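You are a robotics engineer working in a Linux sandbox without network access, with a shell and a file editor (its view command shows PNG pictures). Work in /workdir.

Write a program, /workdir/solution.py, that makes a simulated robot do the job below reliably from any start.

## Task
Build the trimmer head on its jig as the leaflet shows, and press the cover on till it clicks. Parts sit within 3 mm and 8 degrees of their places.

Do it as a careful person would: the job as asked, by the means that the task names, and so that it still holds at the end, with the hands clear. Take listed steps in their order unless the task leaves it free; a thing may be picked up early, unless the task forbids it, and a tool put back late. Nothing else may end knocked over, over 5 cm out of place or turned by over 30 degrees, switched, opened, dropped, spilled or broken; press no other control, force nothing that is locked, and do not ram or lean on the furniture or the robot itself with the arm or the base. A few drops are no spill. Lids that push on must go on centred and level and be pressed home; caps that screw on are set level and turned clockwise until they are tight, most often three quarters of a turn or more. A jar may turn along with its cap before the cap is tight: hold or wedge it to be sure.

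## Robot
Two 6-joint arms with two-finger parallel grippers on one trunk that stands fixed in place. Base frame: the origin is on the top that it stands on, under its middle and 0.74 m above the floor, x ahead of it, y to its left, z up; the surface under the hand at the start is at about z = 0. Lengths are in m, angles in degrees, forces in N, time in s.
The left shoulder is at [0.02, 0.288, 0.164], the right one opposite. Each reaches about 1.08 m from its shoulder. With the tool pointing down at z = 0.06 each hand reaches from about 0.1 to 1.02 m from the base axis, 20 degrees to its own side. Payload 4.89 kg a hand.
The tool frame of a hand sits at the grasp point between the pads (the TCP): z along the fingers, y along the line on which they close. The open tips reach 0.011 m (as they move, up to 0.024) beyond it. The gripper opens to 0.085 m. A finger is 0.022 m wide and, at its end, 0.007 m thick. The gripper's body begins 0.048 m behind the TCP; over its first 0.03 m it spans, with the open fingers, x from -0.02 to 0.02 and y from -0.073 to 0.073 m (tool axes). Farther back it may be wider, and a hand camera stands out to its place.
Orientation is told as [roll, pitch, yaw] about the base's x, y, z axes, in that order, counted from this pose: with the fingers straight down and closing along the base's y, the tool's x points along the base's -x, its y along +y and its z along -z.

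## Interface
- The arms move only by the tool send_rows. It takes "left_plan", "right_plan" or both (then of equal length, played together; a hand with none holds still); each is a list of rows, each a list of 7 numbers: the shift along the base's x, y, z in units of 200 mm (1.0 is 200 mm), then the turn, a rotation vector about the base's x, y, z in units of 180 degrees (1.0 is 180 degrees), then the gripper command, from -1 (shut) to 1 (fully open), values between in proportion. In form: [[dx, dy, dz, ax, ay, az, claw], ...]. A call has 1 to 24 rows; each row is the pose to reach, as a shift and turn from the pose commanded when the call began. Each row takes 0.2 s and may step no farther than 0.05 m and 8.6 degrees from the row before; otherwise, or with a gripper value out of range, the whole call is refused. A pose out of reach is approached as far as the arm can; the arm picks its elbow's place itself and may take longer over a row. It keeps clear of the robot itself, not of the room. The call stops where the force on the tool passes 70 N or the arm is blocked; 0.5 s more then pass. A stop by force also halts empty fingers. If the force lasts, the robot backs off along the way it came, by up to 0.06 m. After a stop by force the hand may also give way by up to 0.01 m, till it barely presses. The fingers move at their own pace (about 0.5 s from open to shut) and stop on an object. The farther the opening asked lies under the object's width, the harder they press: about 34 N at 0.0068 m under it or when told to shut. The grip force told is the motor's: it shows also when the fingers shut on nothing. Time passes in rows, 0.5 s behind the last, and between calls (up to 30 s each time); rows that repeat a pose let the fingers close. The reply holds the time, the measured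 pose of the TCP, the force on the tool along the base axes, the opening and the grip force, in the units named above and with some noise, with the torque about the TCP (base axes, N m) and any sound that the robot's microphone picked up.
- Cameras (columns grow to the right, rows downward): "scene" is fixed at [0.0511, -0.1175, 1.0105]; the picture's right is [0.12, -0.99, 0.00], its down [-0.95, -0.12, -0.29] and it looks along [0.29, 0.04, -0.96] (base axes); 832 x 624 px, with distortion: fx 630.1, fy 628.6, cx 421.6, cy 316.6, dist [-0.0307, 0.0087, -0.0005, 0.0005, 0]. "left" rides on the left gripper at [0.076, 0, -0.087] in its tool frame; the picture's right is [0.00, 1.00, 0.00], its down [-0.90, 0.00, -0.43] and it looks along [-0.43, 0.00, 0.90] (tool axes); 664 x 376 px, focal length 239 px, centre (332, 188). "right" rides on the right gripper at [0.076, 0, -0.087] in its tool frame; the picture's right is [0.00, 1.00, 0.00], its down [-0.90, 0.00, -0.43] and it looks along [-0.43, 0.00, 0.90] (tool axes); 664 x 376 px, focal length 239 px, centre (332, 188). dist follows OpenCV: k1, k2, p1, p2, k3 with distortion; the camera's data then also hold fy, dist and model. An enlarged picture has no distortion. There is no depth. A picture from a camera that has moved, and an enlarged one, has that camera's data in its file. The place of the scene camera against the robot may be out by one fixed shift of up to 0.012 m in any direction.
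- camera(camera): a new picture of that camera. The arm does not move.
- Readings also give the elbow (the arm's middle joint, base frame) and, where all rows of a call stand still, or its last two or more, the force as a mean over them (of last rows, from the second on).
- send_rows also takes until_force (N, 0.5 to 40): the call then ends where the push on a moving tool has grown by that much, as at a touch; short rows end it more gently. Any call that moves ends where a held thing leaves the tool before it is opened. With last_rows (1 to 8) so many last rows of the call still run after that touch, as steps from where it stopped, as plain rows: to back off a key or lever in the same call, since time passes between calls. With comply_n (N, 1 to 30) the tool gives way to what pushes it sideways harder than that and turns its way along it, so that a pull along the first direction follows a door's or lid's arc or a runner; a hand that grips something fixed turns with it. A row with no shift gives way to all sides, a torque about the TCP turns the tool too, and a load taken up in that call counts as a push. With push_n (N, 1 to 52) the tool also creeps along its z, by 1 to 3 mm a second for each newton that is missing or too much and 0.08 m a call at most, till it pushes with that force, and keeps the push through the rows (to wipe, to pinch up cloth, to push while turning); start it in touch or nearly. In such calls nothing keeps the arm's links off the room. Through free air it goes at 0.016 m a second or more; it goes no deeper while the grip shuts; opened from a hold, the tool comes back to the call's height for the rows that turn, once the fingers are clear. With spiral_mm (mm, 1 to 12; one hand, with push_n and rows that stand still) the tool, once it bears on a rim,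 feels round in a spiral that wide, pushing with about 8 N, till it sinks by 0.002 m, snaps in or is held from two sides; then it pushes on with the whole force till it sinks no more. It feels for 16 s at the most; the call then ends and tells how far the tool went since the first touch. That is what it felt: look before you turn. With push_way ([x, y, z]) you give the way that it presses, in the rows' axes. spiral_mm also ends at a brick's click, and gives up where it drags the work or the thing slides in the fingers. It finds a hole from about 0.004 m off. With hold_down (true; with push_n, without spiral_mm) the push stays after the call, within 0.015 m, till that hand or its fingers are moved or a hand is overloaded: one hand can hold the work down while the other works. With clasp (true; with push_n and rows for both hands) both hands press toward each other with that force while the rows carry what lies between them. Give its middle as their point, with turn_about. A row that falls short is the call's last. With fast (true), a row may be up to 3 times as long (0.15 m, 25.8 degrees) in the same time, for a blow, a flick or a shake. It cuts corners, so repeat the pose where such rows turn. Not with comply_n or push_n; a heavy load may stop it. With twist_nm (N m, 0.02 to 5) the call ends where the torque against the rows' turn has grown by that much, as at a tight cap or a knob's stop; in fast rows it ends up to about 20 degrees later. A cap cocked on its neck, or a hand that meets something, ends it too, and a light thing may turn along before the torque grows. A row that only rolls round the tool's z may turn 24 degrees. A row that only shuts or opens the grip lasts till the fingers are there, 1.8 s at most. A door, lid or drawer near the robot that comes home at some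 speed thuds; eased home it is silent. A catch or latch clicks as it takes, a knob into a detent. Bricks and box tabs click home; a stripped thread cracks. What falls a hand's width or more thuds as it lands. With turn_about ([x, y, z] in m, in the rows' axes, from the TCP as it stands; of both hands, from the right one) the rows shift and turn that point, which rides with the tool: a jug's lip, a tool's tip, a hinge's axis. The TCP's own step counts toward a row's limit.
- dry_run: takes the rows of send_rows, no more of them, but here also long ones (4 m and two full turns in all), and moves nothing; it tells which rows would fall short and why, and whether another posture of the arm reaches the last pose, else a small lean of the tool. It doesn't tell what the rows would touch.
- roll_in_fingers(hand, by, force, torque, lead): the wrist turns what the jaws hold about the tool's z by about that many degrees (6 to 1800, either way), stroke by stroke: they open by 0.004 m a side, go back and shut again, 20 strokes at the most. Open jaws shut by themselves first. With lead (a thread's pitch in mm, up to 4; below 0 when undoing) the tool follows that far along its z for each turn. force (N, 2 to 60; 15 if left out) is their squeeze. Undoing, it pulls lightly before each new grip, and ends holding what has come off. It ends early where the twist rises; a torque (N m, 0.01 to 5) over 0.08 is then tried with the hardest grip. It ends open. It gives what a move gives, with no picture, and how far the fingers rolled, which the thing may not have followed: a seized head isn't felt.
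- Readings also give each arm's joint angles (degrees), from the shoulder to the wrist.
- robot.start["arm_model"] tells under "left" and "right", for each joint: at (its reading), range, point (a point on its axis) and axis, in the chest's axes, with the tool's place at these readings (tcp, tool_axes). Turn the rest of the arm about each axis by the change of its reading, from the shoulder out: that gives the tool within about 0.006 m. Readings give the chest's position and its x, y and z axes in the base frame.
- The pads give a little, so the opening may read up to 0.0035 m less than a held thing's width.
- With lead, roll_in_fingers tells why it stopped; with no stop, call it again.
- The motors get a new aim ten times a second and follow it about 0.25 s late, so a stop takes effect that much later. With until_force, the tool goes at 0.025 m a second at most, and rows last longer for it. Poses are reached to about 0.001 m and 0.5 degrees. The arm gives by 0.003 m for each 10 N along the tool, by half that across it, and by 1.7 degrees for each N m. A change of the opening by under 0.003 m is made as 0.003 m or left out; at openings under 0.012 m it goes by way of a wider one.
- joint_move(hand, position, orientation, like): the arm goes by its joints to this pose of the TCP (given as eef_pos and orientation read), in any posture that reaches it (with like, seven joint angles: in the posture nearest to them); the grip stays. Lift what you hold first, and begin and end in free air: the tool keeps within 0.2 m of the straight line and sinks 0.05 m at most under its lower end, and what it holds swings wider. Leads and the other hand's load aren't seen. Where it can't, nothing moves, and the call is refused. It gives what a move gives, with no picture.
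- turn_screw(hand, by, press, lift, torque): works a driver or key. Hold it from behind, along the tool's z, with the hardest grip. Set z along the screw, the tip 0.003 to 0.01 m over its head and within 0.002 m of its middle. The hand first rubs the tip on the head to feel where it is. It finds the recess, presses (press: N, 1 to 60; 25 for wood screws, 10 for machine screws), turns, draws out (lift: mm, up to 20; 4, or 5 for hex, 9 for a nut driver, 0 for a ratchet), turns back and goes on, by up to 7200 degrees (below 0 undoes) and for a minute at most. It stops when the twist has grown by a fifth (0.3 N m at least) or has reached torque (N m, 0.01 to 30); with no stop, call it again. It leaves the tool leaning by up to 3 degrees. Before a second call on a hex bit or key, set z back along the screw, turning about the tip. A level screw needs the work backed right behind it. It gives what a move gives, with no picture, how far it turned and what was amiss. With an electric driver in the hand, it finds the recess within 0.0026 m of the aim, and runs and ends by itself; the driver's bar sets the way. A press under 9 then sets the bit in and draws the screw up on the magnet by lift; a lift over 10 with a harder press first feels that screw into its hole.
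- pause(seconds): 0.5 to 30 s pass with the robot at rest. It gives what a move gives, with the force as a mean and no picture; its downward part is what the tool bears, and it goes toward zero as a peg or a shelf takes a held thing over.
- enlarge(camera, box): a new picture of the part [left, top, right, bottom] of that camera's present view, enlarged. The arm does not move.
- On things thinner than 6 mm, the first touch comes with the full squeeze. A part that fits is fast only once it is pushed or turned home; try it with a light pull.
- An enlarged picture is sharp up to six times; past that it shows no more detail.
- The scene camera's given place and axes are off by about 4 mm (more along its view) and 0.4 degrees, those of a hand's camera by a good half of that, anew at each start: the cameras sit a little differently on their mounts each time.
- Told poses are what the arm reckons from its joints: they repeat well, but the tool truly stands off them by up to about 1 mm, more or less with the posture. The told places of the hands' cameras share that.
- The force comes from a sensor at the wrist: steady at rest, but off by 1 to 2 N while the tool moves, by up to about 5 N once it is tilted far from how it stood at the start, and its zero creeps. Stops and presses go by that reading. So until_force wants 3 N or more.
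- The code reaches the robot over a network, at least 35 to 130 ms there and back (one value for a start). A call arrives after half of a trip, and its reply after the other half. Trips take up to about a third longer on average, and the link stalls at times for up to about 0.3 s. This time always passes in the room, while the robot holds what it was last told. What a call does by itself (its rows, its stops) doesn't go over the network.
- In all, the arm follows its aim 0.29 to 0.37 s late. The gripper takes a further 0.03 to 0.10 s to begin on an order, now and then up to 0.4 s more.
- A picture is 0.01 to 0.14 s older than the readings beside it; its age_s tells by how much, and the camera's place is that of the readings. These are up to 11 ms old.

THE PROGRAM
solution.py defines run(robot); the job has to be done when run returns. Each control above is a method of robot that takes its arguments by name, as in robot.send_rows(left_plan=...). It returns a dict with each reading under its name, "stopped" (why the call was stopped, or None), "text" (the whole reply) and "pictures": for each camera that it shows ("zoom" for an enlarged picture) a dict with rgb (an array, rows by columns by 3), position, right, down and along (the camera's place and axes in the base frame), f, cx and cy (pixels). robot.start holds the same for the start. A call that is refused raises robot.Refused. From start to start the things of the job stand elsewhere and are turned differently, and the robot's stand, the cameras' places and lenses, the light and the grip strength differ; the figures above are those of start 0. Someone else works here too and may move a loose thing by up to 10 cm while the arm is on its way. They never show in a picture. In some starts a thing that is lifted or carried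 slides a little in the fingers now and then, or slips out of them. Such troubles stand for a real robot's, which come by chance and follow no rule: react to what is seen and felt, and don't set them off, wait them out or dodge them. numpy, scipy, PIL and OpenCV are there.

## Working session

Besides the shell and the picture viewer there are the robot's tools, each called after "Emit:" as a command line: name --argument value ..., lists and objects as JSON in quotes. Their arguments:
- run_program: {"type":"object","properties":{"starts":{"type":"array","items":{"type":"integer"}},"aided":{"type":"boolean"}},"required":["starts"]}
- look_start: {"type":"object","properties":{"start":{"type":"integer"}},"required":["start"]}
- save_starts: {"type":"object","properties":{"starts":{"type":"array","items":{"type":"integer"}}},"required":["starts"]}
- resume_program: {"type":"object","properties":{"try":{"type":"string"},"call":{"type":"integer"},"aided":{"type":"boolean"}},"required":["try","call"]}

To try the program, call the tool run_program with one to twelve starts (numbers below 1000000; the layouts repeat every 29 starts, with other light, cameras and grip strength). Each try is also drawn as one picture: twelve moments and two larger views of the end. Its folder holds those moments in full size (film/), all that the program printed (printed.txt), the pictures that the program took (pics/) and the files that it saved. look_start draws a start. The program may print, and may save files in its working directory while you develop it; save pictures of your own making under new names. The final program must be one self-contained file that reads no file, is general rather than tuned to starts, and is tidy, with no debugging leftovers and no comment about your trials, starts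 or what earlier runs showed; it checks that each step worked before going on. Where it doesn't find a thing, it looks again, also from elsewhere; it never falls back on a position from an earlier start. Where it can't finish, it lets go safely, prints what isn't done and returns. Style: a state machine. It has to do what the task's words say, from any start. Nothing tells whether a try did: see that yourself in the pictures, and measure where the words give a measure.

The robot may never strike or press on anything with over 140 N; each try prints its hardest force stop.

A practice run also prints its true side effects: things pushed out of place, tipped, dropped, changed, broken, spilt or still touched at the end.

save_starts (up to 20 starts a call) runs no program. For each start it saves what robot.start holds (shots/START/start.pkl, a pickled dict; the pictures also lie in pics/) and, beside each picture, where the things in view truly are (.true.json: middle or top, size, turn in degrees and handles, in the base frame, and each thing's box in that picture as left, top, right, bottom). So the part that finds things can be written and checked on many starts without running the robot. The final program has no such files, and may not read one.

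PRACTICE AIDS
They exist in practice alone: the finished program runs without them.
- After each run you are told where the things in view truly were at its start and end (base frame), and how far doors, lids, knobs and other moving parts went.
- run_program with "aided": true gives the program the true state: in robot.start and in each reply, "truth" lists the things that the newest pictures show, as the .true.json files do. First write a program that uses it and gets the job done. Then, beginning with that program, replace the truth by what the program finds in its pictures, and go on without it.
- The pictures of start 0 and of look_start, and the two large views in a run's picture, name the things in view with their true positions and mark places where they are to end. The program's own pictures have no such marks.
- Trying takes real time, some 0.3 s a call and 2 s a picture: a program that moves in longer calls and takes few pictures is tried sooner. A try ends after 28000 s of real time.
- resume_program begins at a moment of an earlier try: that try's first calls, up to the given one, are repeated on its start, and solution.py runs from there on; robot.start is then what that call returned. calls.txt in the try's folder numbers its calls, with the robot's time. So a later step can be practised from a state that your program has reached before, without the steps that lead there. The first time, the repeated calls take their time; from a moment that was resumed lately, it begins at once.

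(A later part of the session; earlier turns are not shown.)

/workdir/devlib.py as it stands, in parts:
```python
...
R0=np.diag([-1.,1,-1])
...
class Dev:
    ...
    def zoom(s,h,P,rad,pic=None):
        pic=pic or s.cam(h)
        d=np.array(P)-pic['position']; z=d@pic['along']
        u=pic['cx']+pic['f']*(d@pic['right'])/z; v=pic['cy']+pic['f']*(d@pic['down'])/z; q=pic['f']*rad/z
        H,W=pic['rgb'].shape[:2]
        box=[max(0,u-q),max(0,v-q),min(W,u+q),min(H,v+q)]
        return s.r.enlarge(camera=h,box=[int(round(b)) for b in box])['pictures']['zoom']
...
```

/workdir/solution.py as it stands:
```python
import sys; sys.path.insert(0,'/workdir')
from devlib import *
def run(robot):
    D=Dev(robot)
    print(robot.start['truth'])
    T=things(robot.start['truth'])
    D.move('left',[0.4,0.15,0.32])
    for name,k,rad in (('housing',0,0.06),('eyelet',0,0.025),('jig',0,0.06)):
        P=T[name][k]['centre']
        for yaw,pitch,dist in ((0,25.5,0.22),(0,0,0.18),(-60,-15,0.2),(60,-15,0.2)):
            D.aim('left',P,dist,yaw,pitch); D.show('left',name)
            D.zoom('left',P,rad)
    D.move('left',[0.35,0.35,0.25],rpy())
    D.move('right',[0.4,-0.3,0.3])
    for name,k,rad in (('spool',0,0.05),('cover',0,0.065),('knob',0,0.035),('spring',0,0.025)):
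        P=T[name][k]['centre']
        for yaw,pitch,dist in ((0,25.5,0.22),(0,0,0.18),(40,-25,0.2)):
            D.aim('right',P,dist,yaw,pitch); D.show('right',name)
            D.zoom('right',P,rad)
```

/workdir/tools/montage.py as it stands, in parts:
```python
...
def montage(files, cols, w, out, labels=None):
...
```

View /workdir/scratch/m2.png

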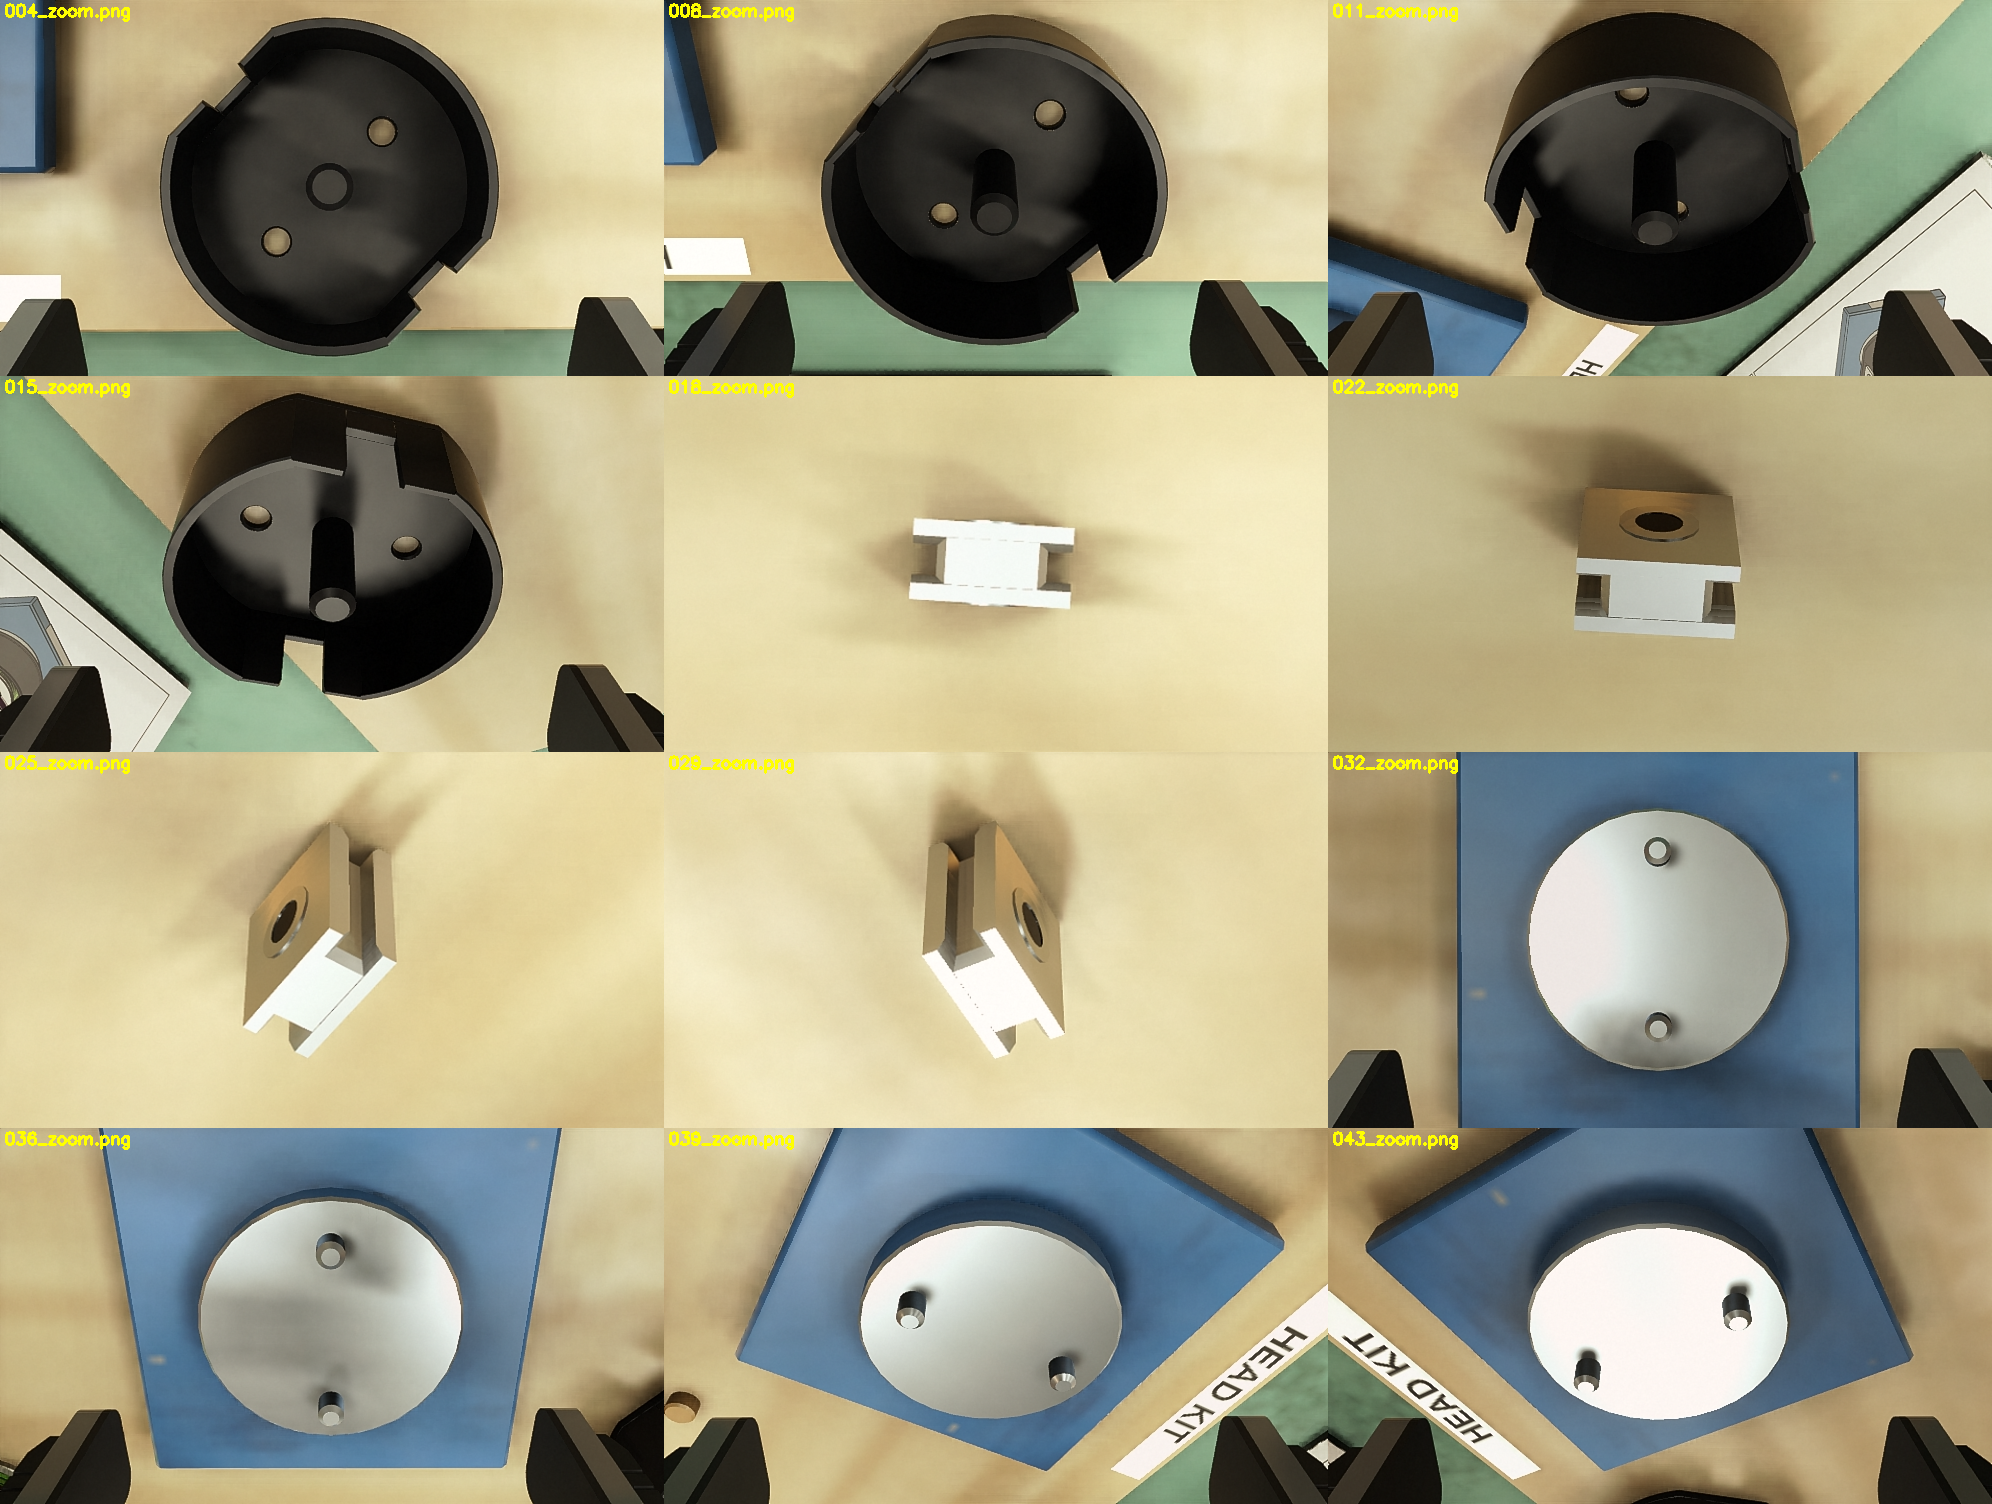

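View /workdir/scratch/m3.png

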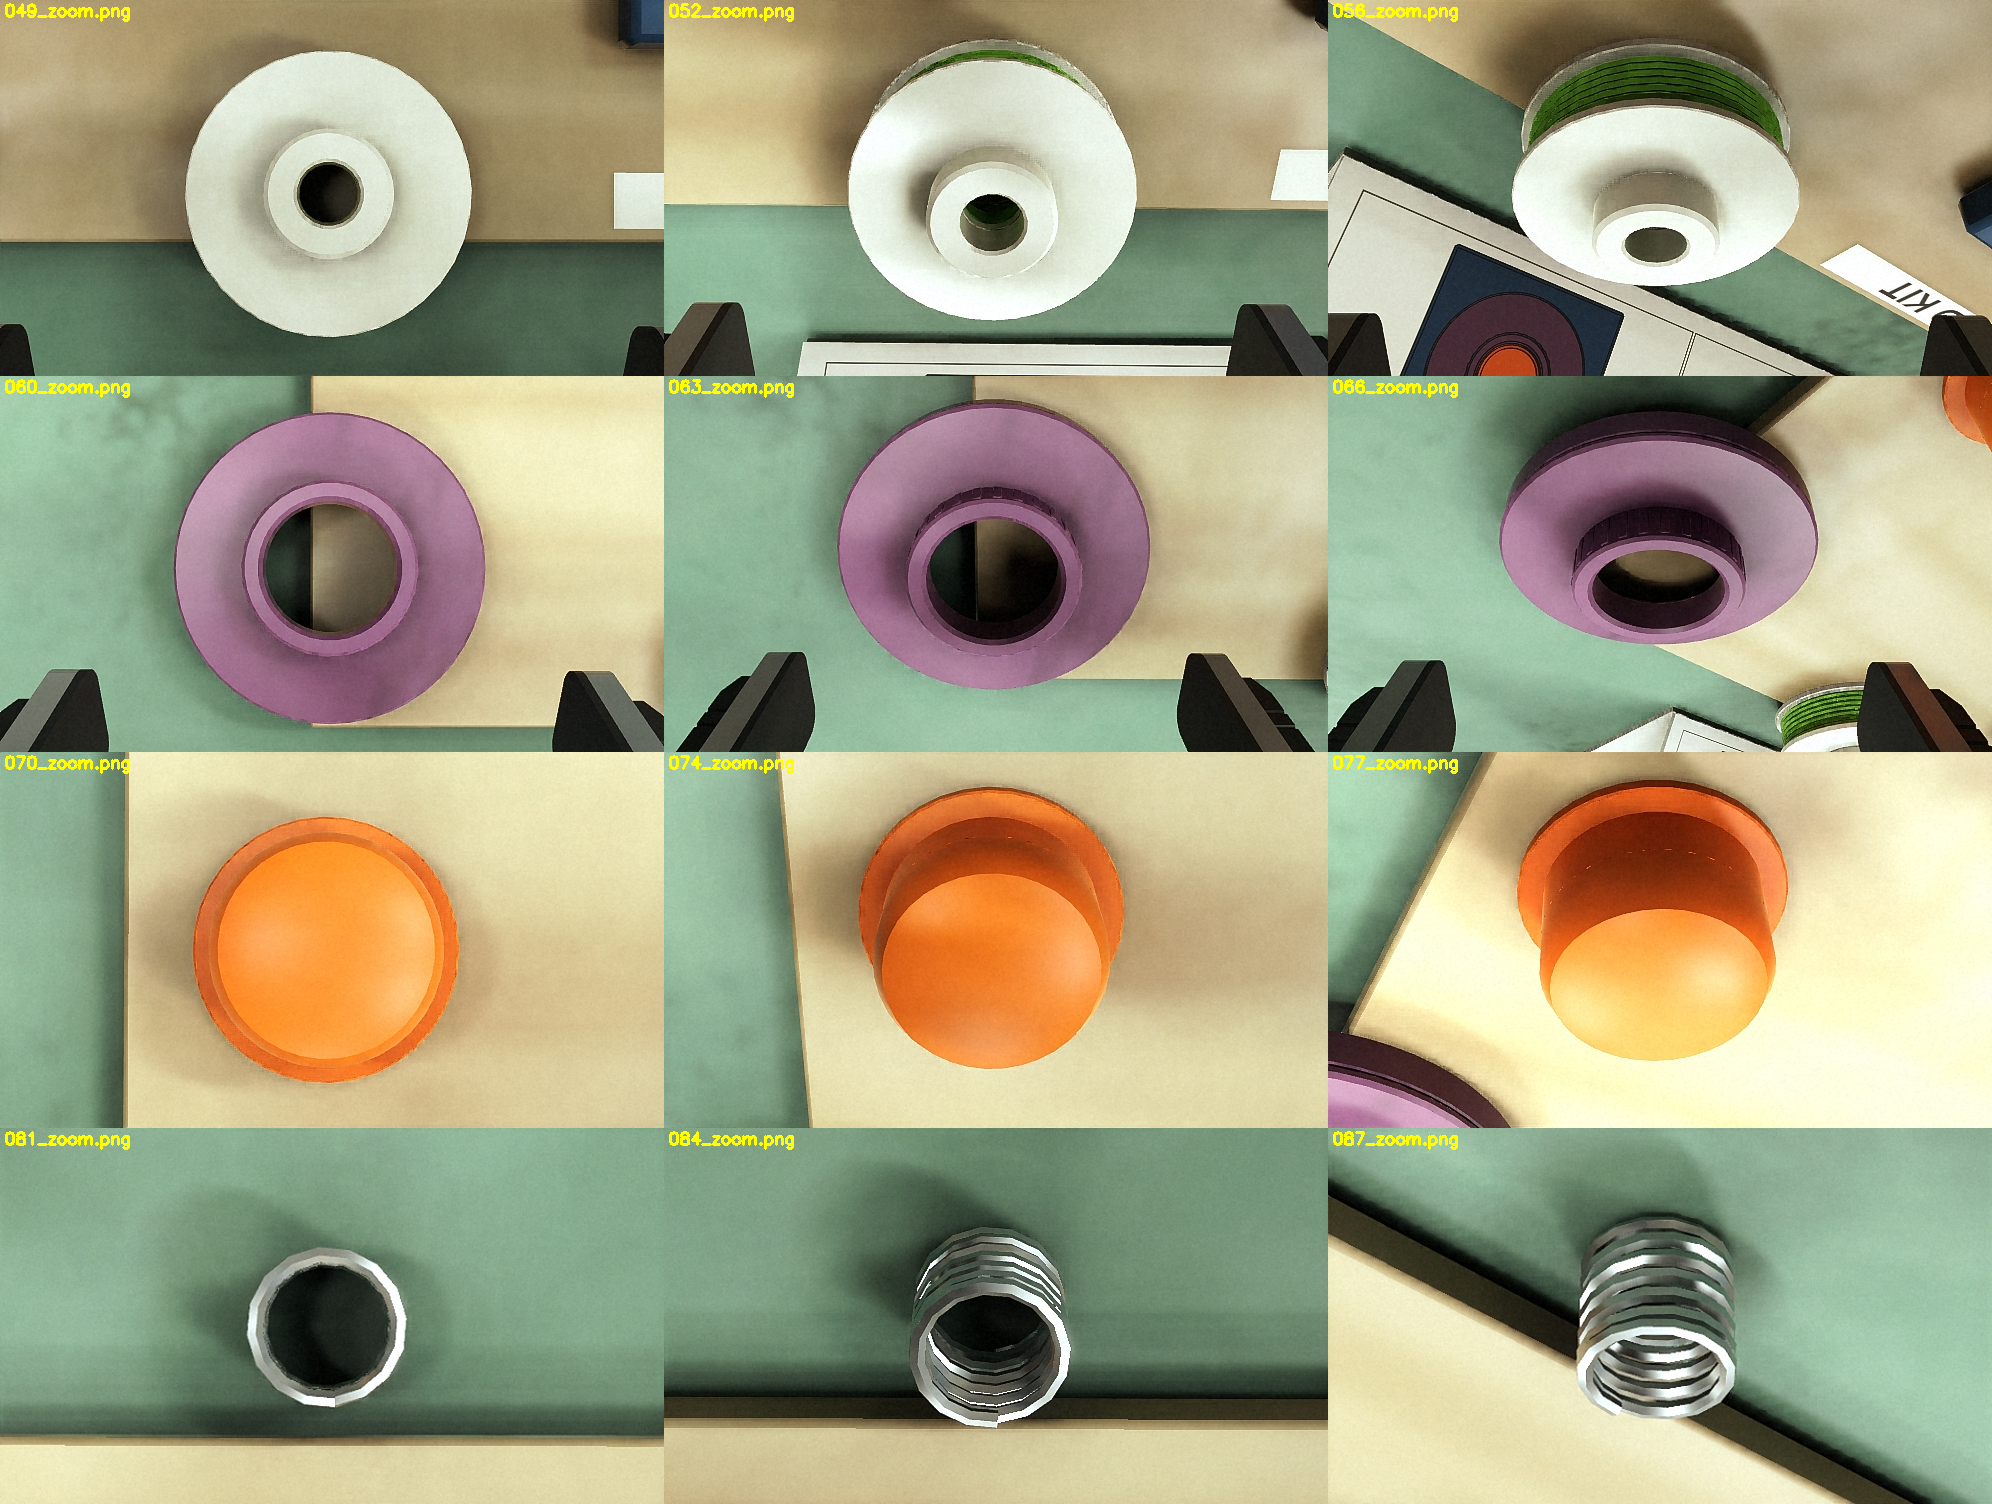

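```bash
cd /workdir
cat > tools/geo.py <<'E'
import json, cv2, numpy as np
from scipy.spatial.transform import Rotation as Rot
from scipy.optimize import least_squares
from scipy.ndimage import map_coordinates
class V:
    def __init__(s,path):
        j=json.load(open(path[:-4]+'.json')); s.im=cv2.imread(path); s.c0=np.array(j['position'])*1000
        M=np.array([j['right'],j['down'],j['along']]).T; u,_,vt=np.linalg.svd(M); s.R0=u@vt
        s.f,s.cx,s.cy=j['f'],j['cx'],j['cy']; s.cal(np.zeros(6))
    def cal(s,k): s.c=s.c0+s.R0@k[:3]; s.R=s.R0@Rot.from_rotvec(k[3:],degrees=True).as_matrix()
    def proj(s,P):
        q=(np.asarray(P)-s.c)@s.R; return q[...,:2]/q[...,2:]*s.f+[s.cx-.5,s.cy-.5]
    def ray(s,uv):
        d=s.R@np.array([(uv[0]-s.cx+.5)/s.f,(uv[1]-s.cy+.5)/s.f,1]); return d/np.linalg.norm(d)
def rect(v,O,ex,ey,hw,hh,ppm=10,gamma=1,grid=5):
    xs=np.arange(-hw*ppm,hw*ppm+1)/ppm; ys=np.arange(hh*ppm,-hh*ppm-1,-1)/ppm
    P=np.array(O)+xs[None,:,None]*np.array(ex)+ys[:,None,None]*np.array(ey)
    uv=v.proj(P).astype(np.float32)
    im=cv2.remap(v.im,uv[...,0],uv[...,1],cv2.INTER_CUBIC)
    im=(255*(im/255.)**gamma).astype(np.uint8)
    for x in range(-int(hw),int(hw)+1):
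        X=int(round((x+hw)*ppm)); L=12 if x%grid==0 else 5
        for Y in (0,im.shape[0]-L): cv2.line(im,(X,Y),(X,Y+L),(0,0,255),1)
        if x%grid==0: cv2.putText(im,str(x),(X-6,24),0,0.4,(0,0,255),1)
    for y in range(-int(hh),int(hh)+1):
        Y=int(round((hh-y)*ppm)); L=12 if y%grid==0 else 5
        for X in (0,im.shape[1]-L): cv2.line(im,(X,Y),(X+L,Y),(0,0,255),1)
        if y%grid==0: cv2.putText(im,str(y),(14,Y+4),0,0.4,(0,0,255),1)
    return im
def circ(r,z,c=(0,0),n=72,a0=0,a1=360):
    a=np.radians(np.linspace(a0,a1,n,endpoint=False)+(a1-a0)/n/2)
    return np.c_[c[0]+r*np.cos(a),c[1]+r*np.sin(a),np.full(n,z)], np.c_[-np.sin(a),np.cos(a),0*a]
def line(a,b,n=12):
    a,b=np.array(a,float),np.array(b,float); t=(np.arange(n)+1)/(n+1)
    return a+t[:,None]*(b-a), np.tile((b-a)/np.linalg.norm(b-a),(n,1))
def find(v,P,T,rng,sig=1.0):
    uv=v.proj(P); t=v.proj(P+0.1*T)-uv; t/=np.linalg.norm(t,axis=1,keepdims=True)+1e-12; n=np.c_[-t[:,1],t[:,0]]
    if not hasattr(v,'g'): v.g=cv2.GaussianBlur(np.sqrt(v.im.astype(np.float32)/255),(0,0),sig)
    s=np.arange(-rng-1,rng+1.01,0.5)
    prof=0
    for o in (-2,-1,0,1,2):
        Q=(uv[:,None]+s[None,:,None]*n[:,None]+o*t[:,None]).astype(np.float32)
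        prof=prof+cv2.remap(v.g,Q[...,0],Q[...,1],cv2.INTER_LINEAR,borderMode=cv2.BORDER_REPLICATE)/5
    g=np.linalg.norm(prof[:,2:]-prof[:,:-2],axis=2); s=s[1:-1]
    pk=(g[:,1:-1]>=g[:,2:])&(g[:,1:-1]>=g[:,:-2])
    sc=np.minimum(g[:,1:-1],0.03)*pk*np.exp(-0.5*(s[1:-1]/(rng*0.6))**2)
    i=sc.argmax(1)+1; k=np.arange(len(i)); a,b,c=g[k,i-1],g[k,i],g[k,i+1]
    off=s[i]+0.25*(a-c)/np.minimum(a-2*b+c,-1e-9)
    H,W=v.im.shape[:2]
    ok=(b>0.008)&(sc.max(1)>0)&(uv[:,0]>3)&(uv[:,0]<W-4)&(uv[:,1]>3)&(uv[:,1]<H-4)
    return uv+off[:,None]*n,n,ok
def visible(P,c,inside):
    d=c-P; d/=np.linalg.norm(d,axis=1,keepdims=True); s=np.arange(1,110,0.7)
    return ~inside(P[:,None]+s[None,:,None]*d[:,None]).any(1)
def fit(items,p,free,ranges=(8,6,4,3,2,2),prior={}):
    """items: (model(p)->(edges,inside), posefn(p)->(R,t), [(view,calkey)])"""
    def setup(p):
        for m,pf,vs in items:
            E,ins=m(p); R,t=pf(p); P=np.vstack([e[0] for e in E]); T=np.vstack([e[1] for e in E])
            for v,ck in vs:
                v.cal(np.array([p.get(ck+str(i),0) for i in range(6)])); yield v,P,T,R,t,ins
    for rng in ranges:
        M=[]
        for v,P,T,R,t,ins in setup(p):
            q,n,ok=find(v,P@R.T+t,T@R.T,rng); vis=visible(P,(v.c-t)@R,ins); M.append((q,n,ok&vis,vis))
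        def res(x):
            pp={**p,**dict(zip(free,x))}
            return np.concatenate([((v.proj(P@R.T+t)-q)*n).sum(1)[ok] for (v,P,T,R,t,ins),(q,n,ok,_) in zip(setup(pp),M)]+[[ (pp[k]-m)/s for k,(m,s) in prior.items()]])
        r=least_squares(res,[p.get(k,0) for k in free],loss='cauchy',f_scale=rng/4,max_nfev=8)
        p={**p,**dict(zip(free,r.x))}
    print('med',np.median(abs(r.fun)).round(3),{k:round(float(p[k]),2) for k in free})
    ims=[]
    for (v,P,T,R,t,ins),(q,n,ok,vis) in zip(setup(p),M):
        im=cv2.resize((255*(v.im/255.)**0.6).astype(np.uint8),None,fx=2,fy=2,interpolation=cv2.INTER_CUBIC); uv=v.proj(P@R.T+t)
        good=ok&(abs(((uv-q)*n).sum(1))<1)
        for a,g in zip(uv[vis],good[vis]): cv2.circle(im,tuple(int(round(x*2+.5)) for x in a),1,(0,255,0) if g else (0,0,255),-1)
        ims.append(im[:,288:1040])
    return p,ims
def posef(n):
    return lambda p:(Rot.from_euler('z',p.get(n+'yaw',0),degrees=True).as_matrix(),np.array([p[n+'x'],p[n+'y'],p[n+'z']]))
def revolved(prof):
    prof=np.array(prof,float); E=[circ(r,z) for r,z in prof if r>0.5]
    G=np.zeros((700,700),np.uint8); cv2.fillPoly(G,[np.round((prof+[0,5])*10).astype(np.int32)],1); G[:,:3]|=G[:,3:4]; G=cv2.erode(G,np.ones((5,5),np.uint8))
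    def ins(Q): return G[np.clip((Q[...,2]+5)*10,0,699).astype(int),np.clip(np.hypot(Q[...,0],Q[...,1])*10,0,699).astype(int)]>0
    return E,ins
E
cat > tools/geo1.py <<'E'
import sys; sys.path.insert(0,'tools')
from geo import *; from montage import montage; import pickle
L=lambda *a:[V(f'runs/004_start0/pics/{i:03d}_zoom.png') for i in a]
def jig(p):
    E,ins=revolved([(0,0),(p['jR'],0),(p['jR'],p['jH']-p['jC']),(p['jR']-p['jC'],p['jH']),(0,p['jH'])]); E=E[1:]
    for s in (-1,1):
        c=(s*p['pin'],0); E+=[circ(p['pR']-p['pC'],p['jH']+p['pH'],c,24),circ(p['pR'],p['jH']+p['pH']-p['pC'],c,24),circ(p['pR'],p['jH'],c,24)]
        a=p['jB']-p['bC']; z=p['bH']
        E+=[line((s*a,-60,z),(s*a,60,z),30),line((-60,s*a,z),(60,s*a,z),30)]
        a=p['jB']; z=p['bH']-p['bC']
        E+=[line((s*a,-60,z),(s*a,60,z),30),line((-60,s*a,z),(60,s*a,z),30)]
    return E,lambda Q: ins(Q)|((np.hypot(abs(Q[...,0])-p['pin'],Q[...,1])<p['pR']-.3)&(Q[...,2]<p['jH']+p['pH']-p['pC']))|((abs(Q[...,:2]).max(-1)<p['jB']-.3)&(Q[...,2]<p['bH']-p['bC']))
p=dict(jx=375,jy=0,jz=10,jR=40,jH=27,jC=1,pin=26,pR=4,pC=1.5,pH=10,jB=65,bH=12,bC=1.5)
K=[f'L{i}' for i in range(6)]
pr={**{k:(0,3) for k in K[:3]},**{k:(0,.3) for k in K[3:]}}
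it=[(jig,posef('j'),[(v,'L') for v in L(32,36,39,43)])]
p,ims=fit(it,p,K+['jx','jy'],(14,10,6),prior=pr)
p,ims=fit(it,p,K+'jx jy jyaw jR jH jC pin pR pC pH jB bH bC'.split(),(10,8,6,4,3,2,2),prior=pr)
pickle.dump(p,open('scratch/p1.pkl','wb'))
montage(ims,2,752,'scratch/m2.png')
E
python3 tools/geo1.py
```

```text
med 1.333 {'L0': 1.11, 'L1': 3.05, 'L2': 2.48, 'L3': 1.33, 'L4': 0.03, 'L5': -0.18, 'jx': 374.02, 'jy': 0.7}
med 0.346 {'L0': 1.35, 'L1': -1.3, 'L2': 6.88, 'L3': -0.13, 'L4': -0.05, 'L5': 0.25, 'jx': 373.97, 'jy': 0.47, 'jyaw': -0.36, 'jR': 38.98, 'jH': 27.12, 'jC': 0.92, 'pin': 25.4, 'pR': 3.83, 'pC': 1.43, 'pH': 8.68, 'jB': 63.41, 'bH': 15.49, 'bC': 1.85}
```

View /workdir/scratch/m2.png

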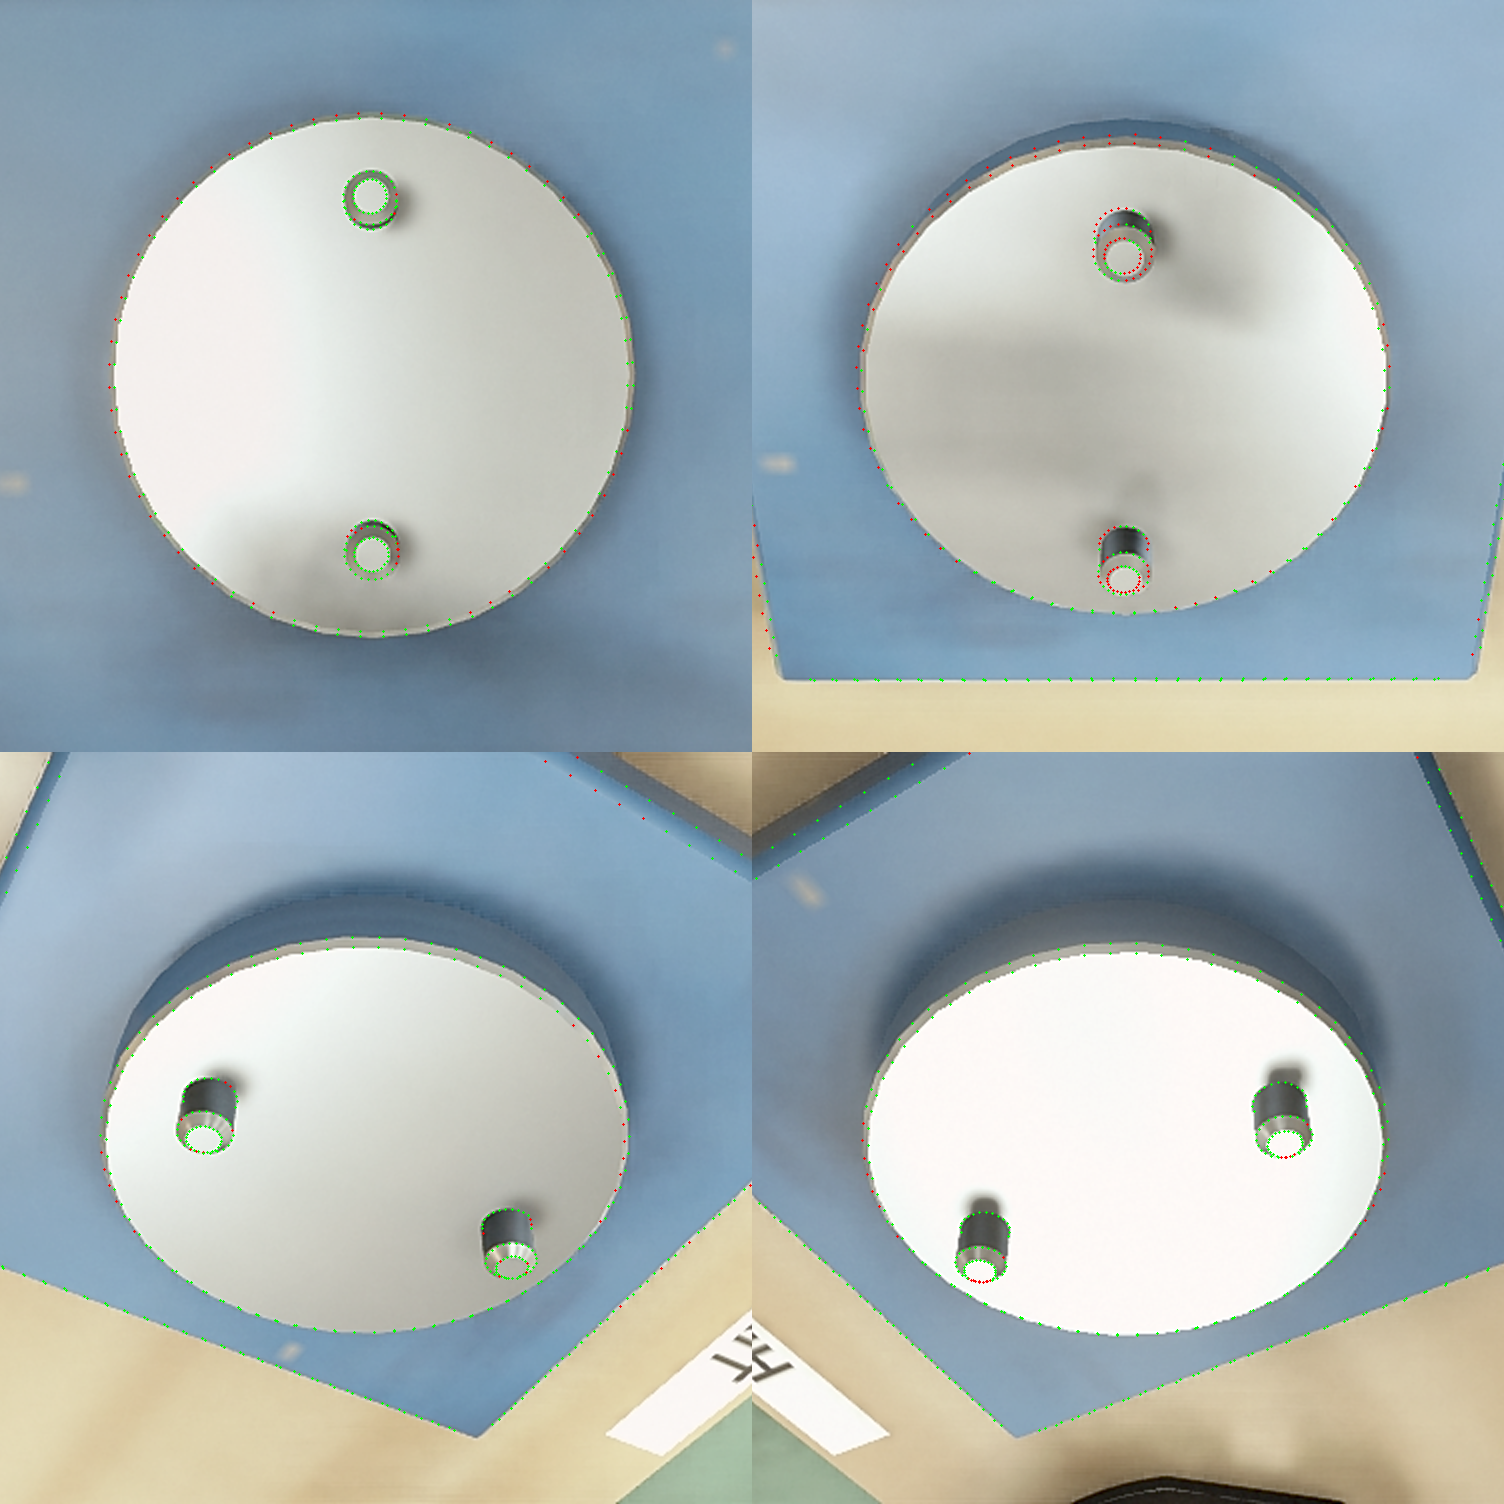

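```bash
cd /workdir && cat > tools/geo2.py <<'E'
import sys; sys.path.insert(0,'tools')
from geo import *; from montage import montage; import pickle
exec(open('tools/geo1.py').read().split("p=dict(")[0])
def housing(p):
    E=[]; H=p['hH']; F=p['hF']; Ro=p['hR']; Ri=p['hRi']; Fi=p['hFi']; c=p['hC']; sw=p['sw']; sz=p['sz']; sc=p['sc']
    for s in (-1,1):
        for r,f,z in ((Ro,F,H-c),(Ri,Fi,H),(Ro,F,0),(Ro-c,F-c,H),(Ri,Fi,p['hZ'])):
            a=np.degrees(np.arccos(f/r)); y=np.sqrt(r*r-f*f)
            E.append(circ(r,z,n=40,a0=90*s-90+a,a1=90*s+90-a))
            for t in (-1,1): E.append(line((s*f,t*y,z),(s*f,t*(sw+sc),z),5))
        for t in (-1,1):
            for f in (F,Fi): E.append(line((s*f,t*sw,sz),(s*f,t*sw,H-sc),10))
            E.append(line((s*F,t*(sw+sc),H),(s*Fi,t*(sw+sc),H),3))
        for f in (F,Fi): E.append(line((s*f,-sw,sz),(s*f,sw,sz),8))
        E+=[circ(p['oR'],p['hZ'],(0,s*26),24),circ(p['oR2'],p['oZ'],(0,s*26),24)]
    E+=[circ(p['qR'],p['qH']-p['qC'],n=30),circ(p['qR']-p['qC'],p['qH'],n=30),circ(p['qR'],p['hZ'],n=30)]
    def ins(Q):
        x,y,z=abs(Q[...,0]),abs(Q[...,1]),Q[...,2]; r=np.hypot(x,y); e=.3
        out=(r<Ro-e)&(x<F-e)&(z<H-e)&(z>0)
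        return out&((z<p['hZ']-e)&(np.hypot(x,y-26)>p['oR']+e)|((r>Ri+e)|(x>Fi+e))&~((y<sw+e)&(z>sz-e)&(x>20)))|((r<p['qR']-e)&(z<p['qH']-p['qC']))
    return E,ins
p=dict(jx=375,jy=0,jz=10,jR=40,jH=28,jC=1,pin=26,pR=4,pC=1.5,pH=9,jB=65,bH=16,bC=2,
 hx=445,hy=158,hz=10,hyaw=-134,hH=40,hF=45,hR=50,hRi=47,hFi=42,hC=0.5,sw=7.2,sz=18,sc=1,hZ=4,oR=4.8,oR2=4.8,oZ=1.5,qR=7,qH=40,qC=2)
K=[f'L{i}' for i in range(6)]
pr={**{k:(0,3) for k in K[:3]},**{k:(0,.3) for k in K[3:]}}
it=[(jig,posef('j'),[(v,'L') for v in L(32,36,39,43)])]
p,ims=fit(it,p,K+['jx','jy','jyaw'],(14,10,6,4,3,2),prior=pr)
p,ims=fit(it,p,K+'jx jy jyaw jR jC pin pR pC pH bH bC'.split(),(4,3,2,2),prior=pr)
it=[(housing,posef('h'),[(v,'L') for v in L(4,8,11,15)])]
p,ims=fit(it,p,'hx hy hz hyaw'.split(),(10,8,6,4,3))
p,ims=fit(it,p,'hx hy hz hyaw hF hRi hFi hC sw sz sc hZ oR oR2 oZ qR qH qC'.split(),(8,6,6,4,3,2,2))
pickle.dump(p,open('scratch/p1.pkl','wb'))
montage(ims,2,752,'scratch/m2.png')
E
python3 tools/geo2.py
```

```text
med 0.435 {'L0': 0.13, 'L1': -0.74, 'L2': 1.47, 'L3': -0.06, 'L4': 0.23, 'L5': 0.01, 'jx': 374.22, 'jy': 0.39, 'jyaw': -0.08}
med 0.464 {'L0': 0.36, 'L1': -0.8, 'L2': 1.87, 'L3': -0.02, 'L4': 0.24, 'L5': -0.05, 'jx': 374.07, 'jy': 0.62, 'jyaw': -0.01, 'jR': 39.85, 'jC': 1.04, 'pin': 25.96, 'pR': 3.94, 'pC': 1.47, 'pH': 8.66, 'bH': 15.49, 'bC': 1.9}
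med 1.036 {'hx': 444.19, 'hy': 158.63, 'hz': 8.72, 'hyaw': -134.13}
med 0.353 {'hx': 444.1, 'hy': 158.63, 'hz': 5.52, 'hyaw': -134.1, 'hF': 44.84, 'hRi': 46.87, 'hFi': 42.16, 'hC': 0.54, 'sw': 7.42, 'sz': 17.54, 'sc': 0.77, 'hZ': 8.12, 'oR': 4.53, 'oR2': 4.46, 'oZ': 5.06, 'qR': 6.94, 'qH': 44.03, 'qC': 1.98}
```

View /workdir/scratch/m2.png

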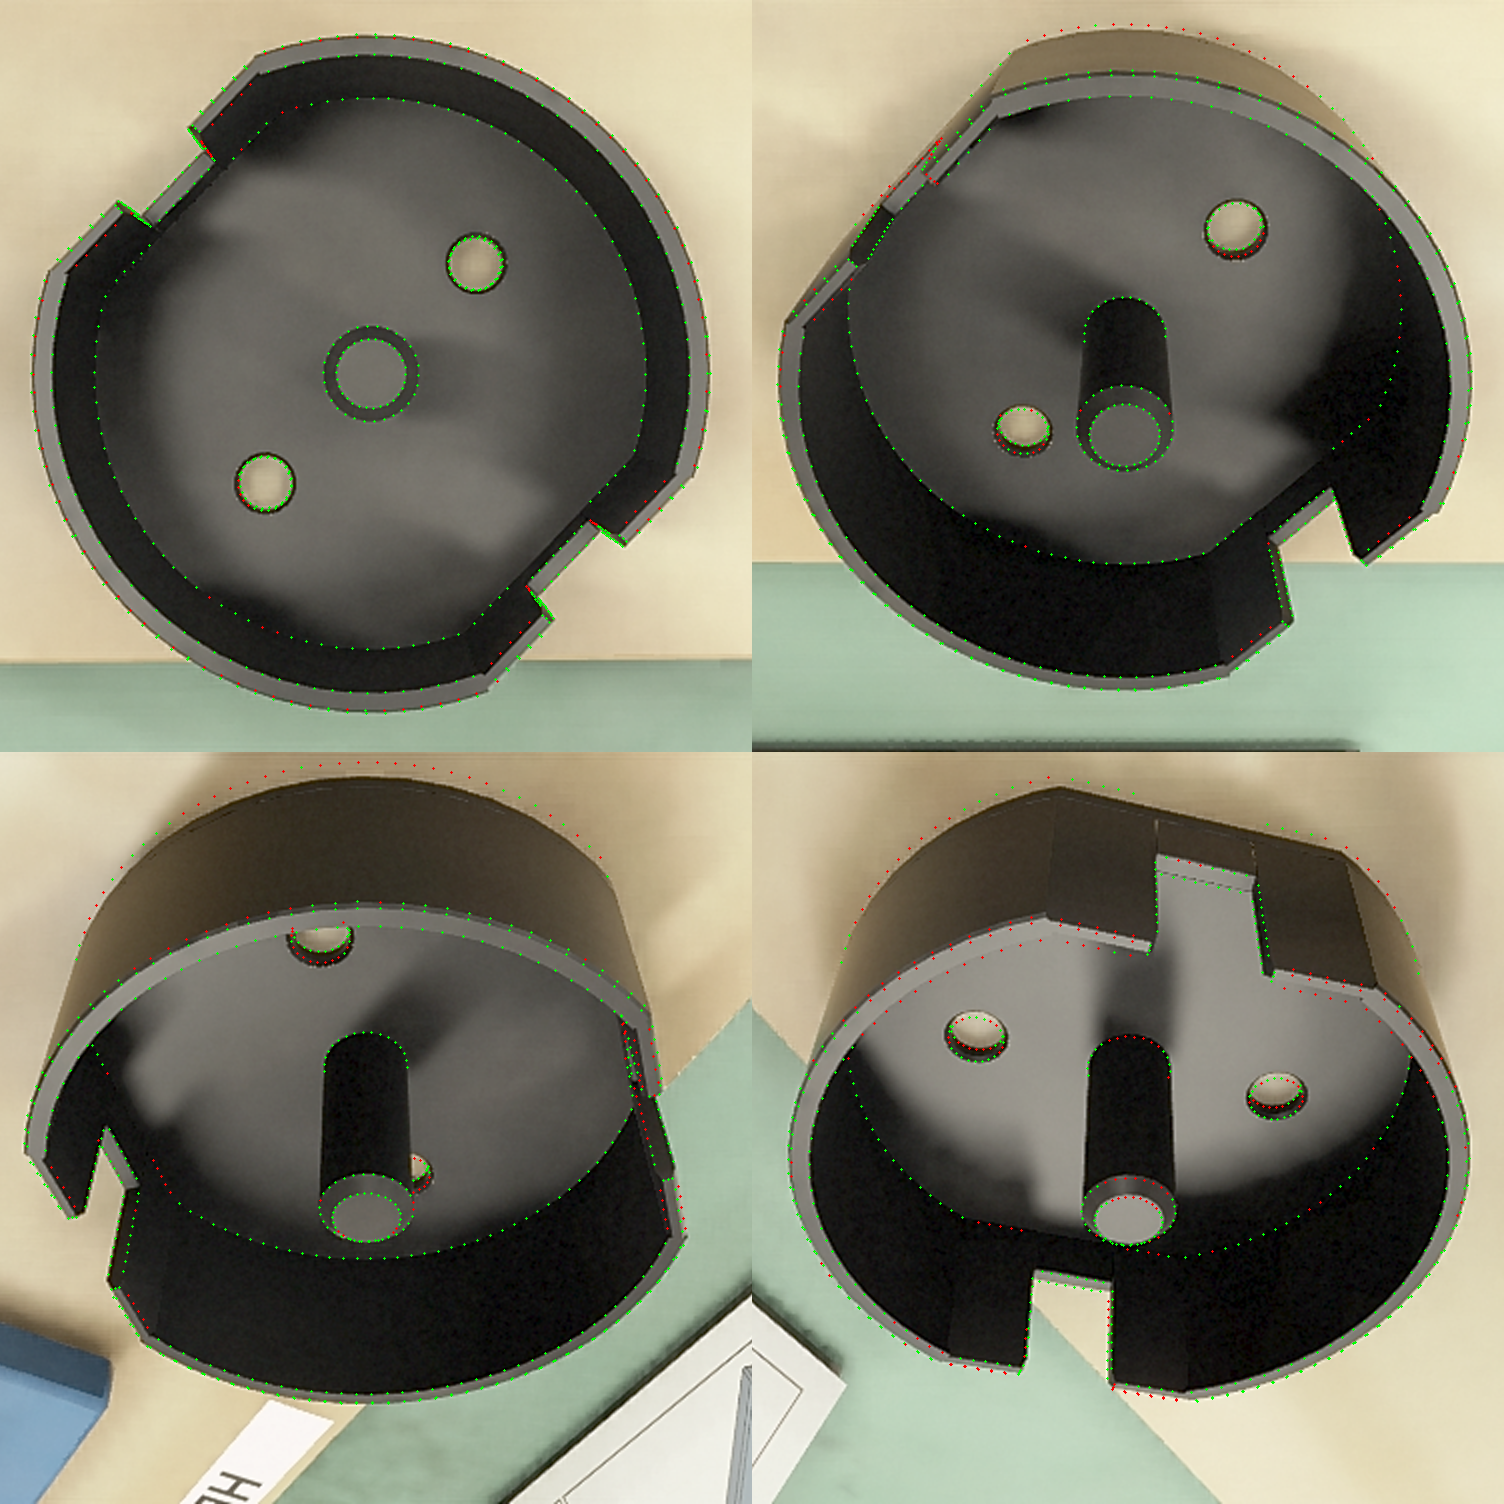

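```bash
cd /workdir && cat > tools/geo3.py <<'E'
import sys; sys.path.insert(0,'tools')
exec(open('tools/geo2.py').read().split("p=dict(jx=375,jy=0,jz=10,jR=40,jH=28")[0])
p=pickle.load(open('scratch/p1.pkl','rb'))
p.update(hz=9.6,hH=36,qH=40,hZ=4,sz=13.5,oZ=1,oR=5,oR2=4.5)
it=[(housing,posef('h'),[(v,'L') for v in L(4,8,11,15)])]
p,ims=fit(it,p,'hx hy hz hyaw hH hF hRi hFi hC sw sz sc hZ oR oR2 oZ qR qC'.split(),(4,3,2,2))
ims=[]
def plain(name,prof,x,y,z,views,free,cal,use=None):
    global p
    def m(p):
        E,ins=revolved(prof(p)); return [E[i] for i in use] if use else E,ins
    p.update({name+'x':x,name+'y':y,name+'z':z})
    it=[(m,posef(name),[(v,'R') for v in L(*views)])]
    p,im=fit(it,p,[name+c for c in 'xyz']+cal,(12,8,6,4),prior=pr if cal else {})
    p,im=fit(it,p,[name+c for c in 'xyz']+free.split()+cal,(8,6,4,3,2,2),prior=pr if cal else {})
    ims.extend(im[1:])
K=[f'R{i}' for i in range(6)]
pr={**{k:(0,2) for k in K[:3]},**{k:(0,.3) for k in K[3:]}}
p.update(k1=21,k2=3,k3=2.5,k4=2.5,k5=0.5, s1=24,s2=15.5,s3=1.5,s4=7.7,s5=0.6,s6=0.5,s7=2, c1=12,c2=28.5,c3=1,c4=22.5,c5=1,c6=1)
plain('s',lambda p:[(p['s4'],0),(37,0),(37,p['s7']),(34,p['s7']),(34,p['s1']-p['s7']),(37,p['s1']-p['s7']),(37,p['s1']-p['s6']),(37-p['s6'],p['s1']),(p['s2'],p['s1']),(p['s2'],36-p['s3']),(p['s2']-p['s3'],36),(p['s4']+p['s5'],36),(p['s4'],36-p['s5'])],481,-147,10,(49,52,56),'s1 s2 s3 s4 s5 s6 s7',K,use=[1,2,5,6,7,8,9,10,11,12])
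plain('k',lambda p:[(0,0),(26,0),(26,p['k2']-p['k5']),(26-p['k5'],p['k2']),(p['k1'],p['k2']),(p['k1'],30-p['k3']),(p['k1']-p['k4'],30),(0,30)],318,-285,10,(70,74,77),'k1 k2 k3 k4 k5',[])
plain('c',lambda p:[(51,0),(54,0),(54,p['c1']-p['c5']),(54-p['c5'],p['c1']),(p['c2'],p['c1']),(p['c2'],26-p['c3']),(p['c2']-p['c3'],26),(p['c4']+p['c6'],26),(p['c4'],26-p['c6']),(p['c4'],p['c1']-3),(51,p['c1']-3)],437,-318,10,(60,63,66),'c1 c2 c3 c4 c5 c6',[])
pickle.dump(p,open('scratch/p2.pkl','wb'))
montage(ims,3,660,'scratch/m2.png')
# eyelet, rectified
a=np.radians(-4); ex=np.array([np.cos(a),np.sin(a),0]); ey=np.array([-np.sin(a),np.cos(a),0]); ez=np.array([0,0,1.]); O=np.array([324.2,238.6,9.8])
vs=L(18,22,25,29)
for v in vs: v.cal(np.array([p['L%d'%i] for i in range(6)]))
o=[rect(vs[0],O+22*ez,ey,ex,15,15,20,1.5),rect(vs[1],O-5*ex+11*ez,ey,ez,15,15,20),rect(vs[2],O+10*ey+11*ez,ex,ez,15,15,20),rect(vs[3],O-10*ey+11*ez,ex,ez,15,15,20),rect(vs[2],O-5*ex+11*ez,ey,ez,15,15,20),rect(vs[2],O+7*ey+11*ez,ex,ez,15,15,20)]
montage(o,3,601,'scratch/m3.png')
E
python3 tools/geo3.py
```

```text
med 0.366 {'hx': 444.1, 'hy': 158.6, 'hz': 9.55, 'hyaw': -134.09, 'hH': 35.94, 'hF': 44.89, 'hRi': 46.89, 'hFi': 42.15, 'hC': 0.52, 'sw': 7.43, 'sz': 13.47, 'sc': 0.76, 'hZ': 3.93, 'oR': 5.32, 'oR2': 4.52, 'oZ': 0.81, 'qR': 6.94, 'qC': 1.98}
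med 0.901 {'sx': 481.72, 'sy': -148.21, 'sz': 10.5, 'R0': -0.36, 'R1': 1.71, 'R2': 1.12, 'R3': 0.6, 'R4': -0.04, 'R5': 0.21}
med 0.177 {'sx': 481.34, 'sy': -147.42, 'sz': 9.73, 's1': 23.51, 's2': 16.01, 's3': 1.23, 's4': 7.76, 's5': 0.83, 's6': 0.01, 's7': 2.26, 'R0': 0.87, 'R1': 0.18, 'R2': 1.07, 'R3': 0.33, 'R4': -0.15, 'R5': 0.16}
med 0.745 {'kx': 318.19, 'ky': -285.49, 'kz': 9.58}
med 0.439 {'kx': 318.38, 'ky': -285.4, 'kz': 6.42, 'k1': 20.89, 'k2': 5.38, 'k3': 1.84, 'k4': 1.85, 'k5': -0.03}
med 0.596 {'cx': 437.5, 'cy': -318.07, 'cz': 9.52}
med 0.341 {'cx': 437.44, 'cy': -318.1, 'cz': 9.56, 'c1': 12.08, 'c2': 28.5, 'c3': 0.98, 'c4': 21.83, 'c5': 1.03, 'c6': 1.45}
```

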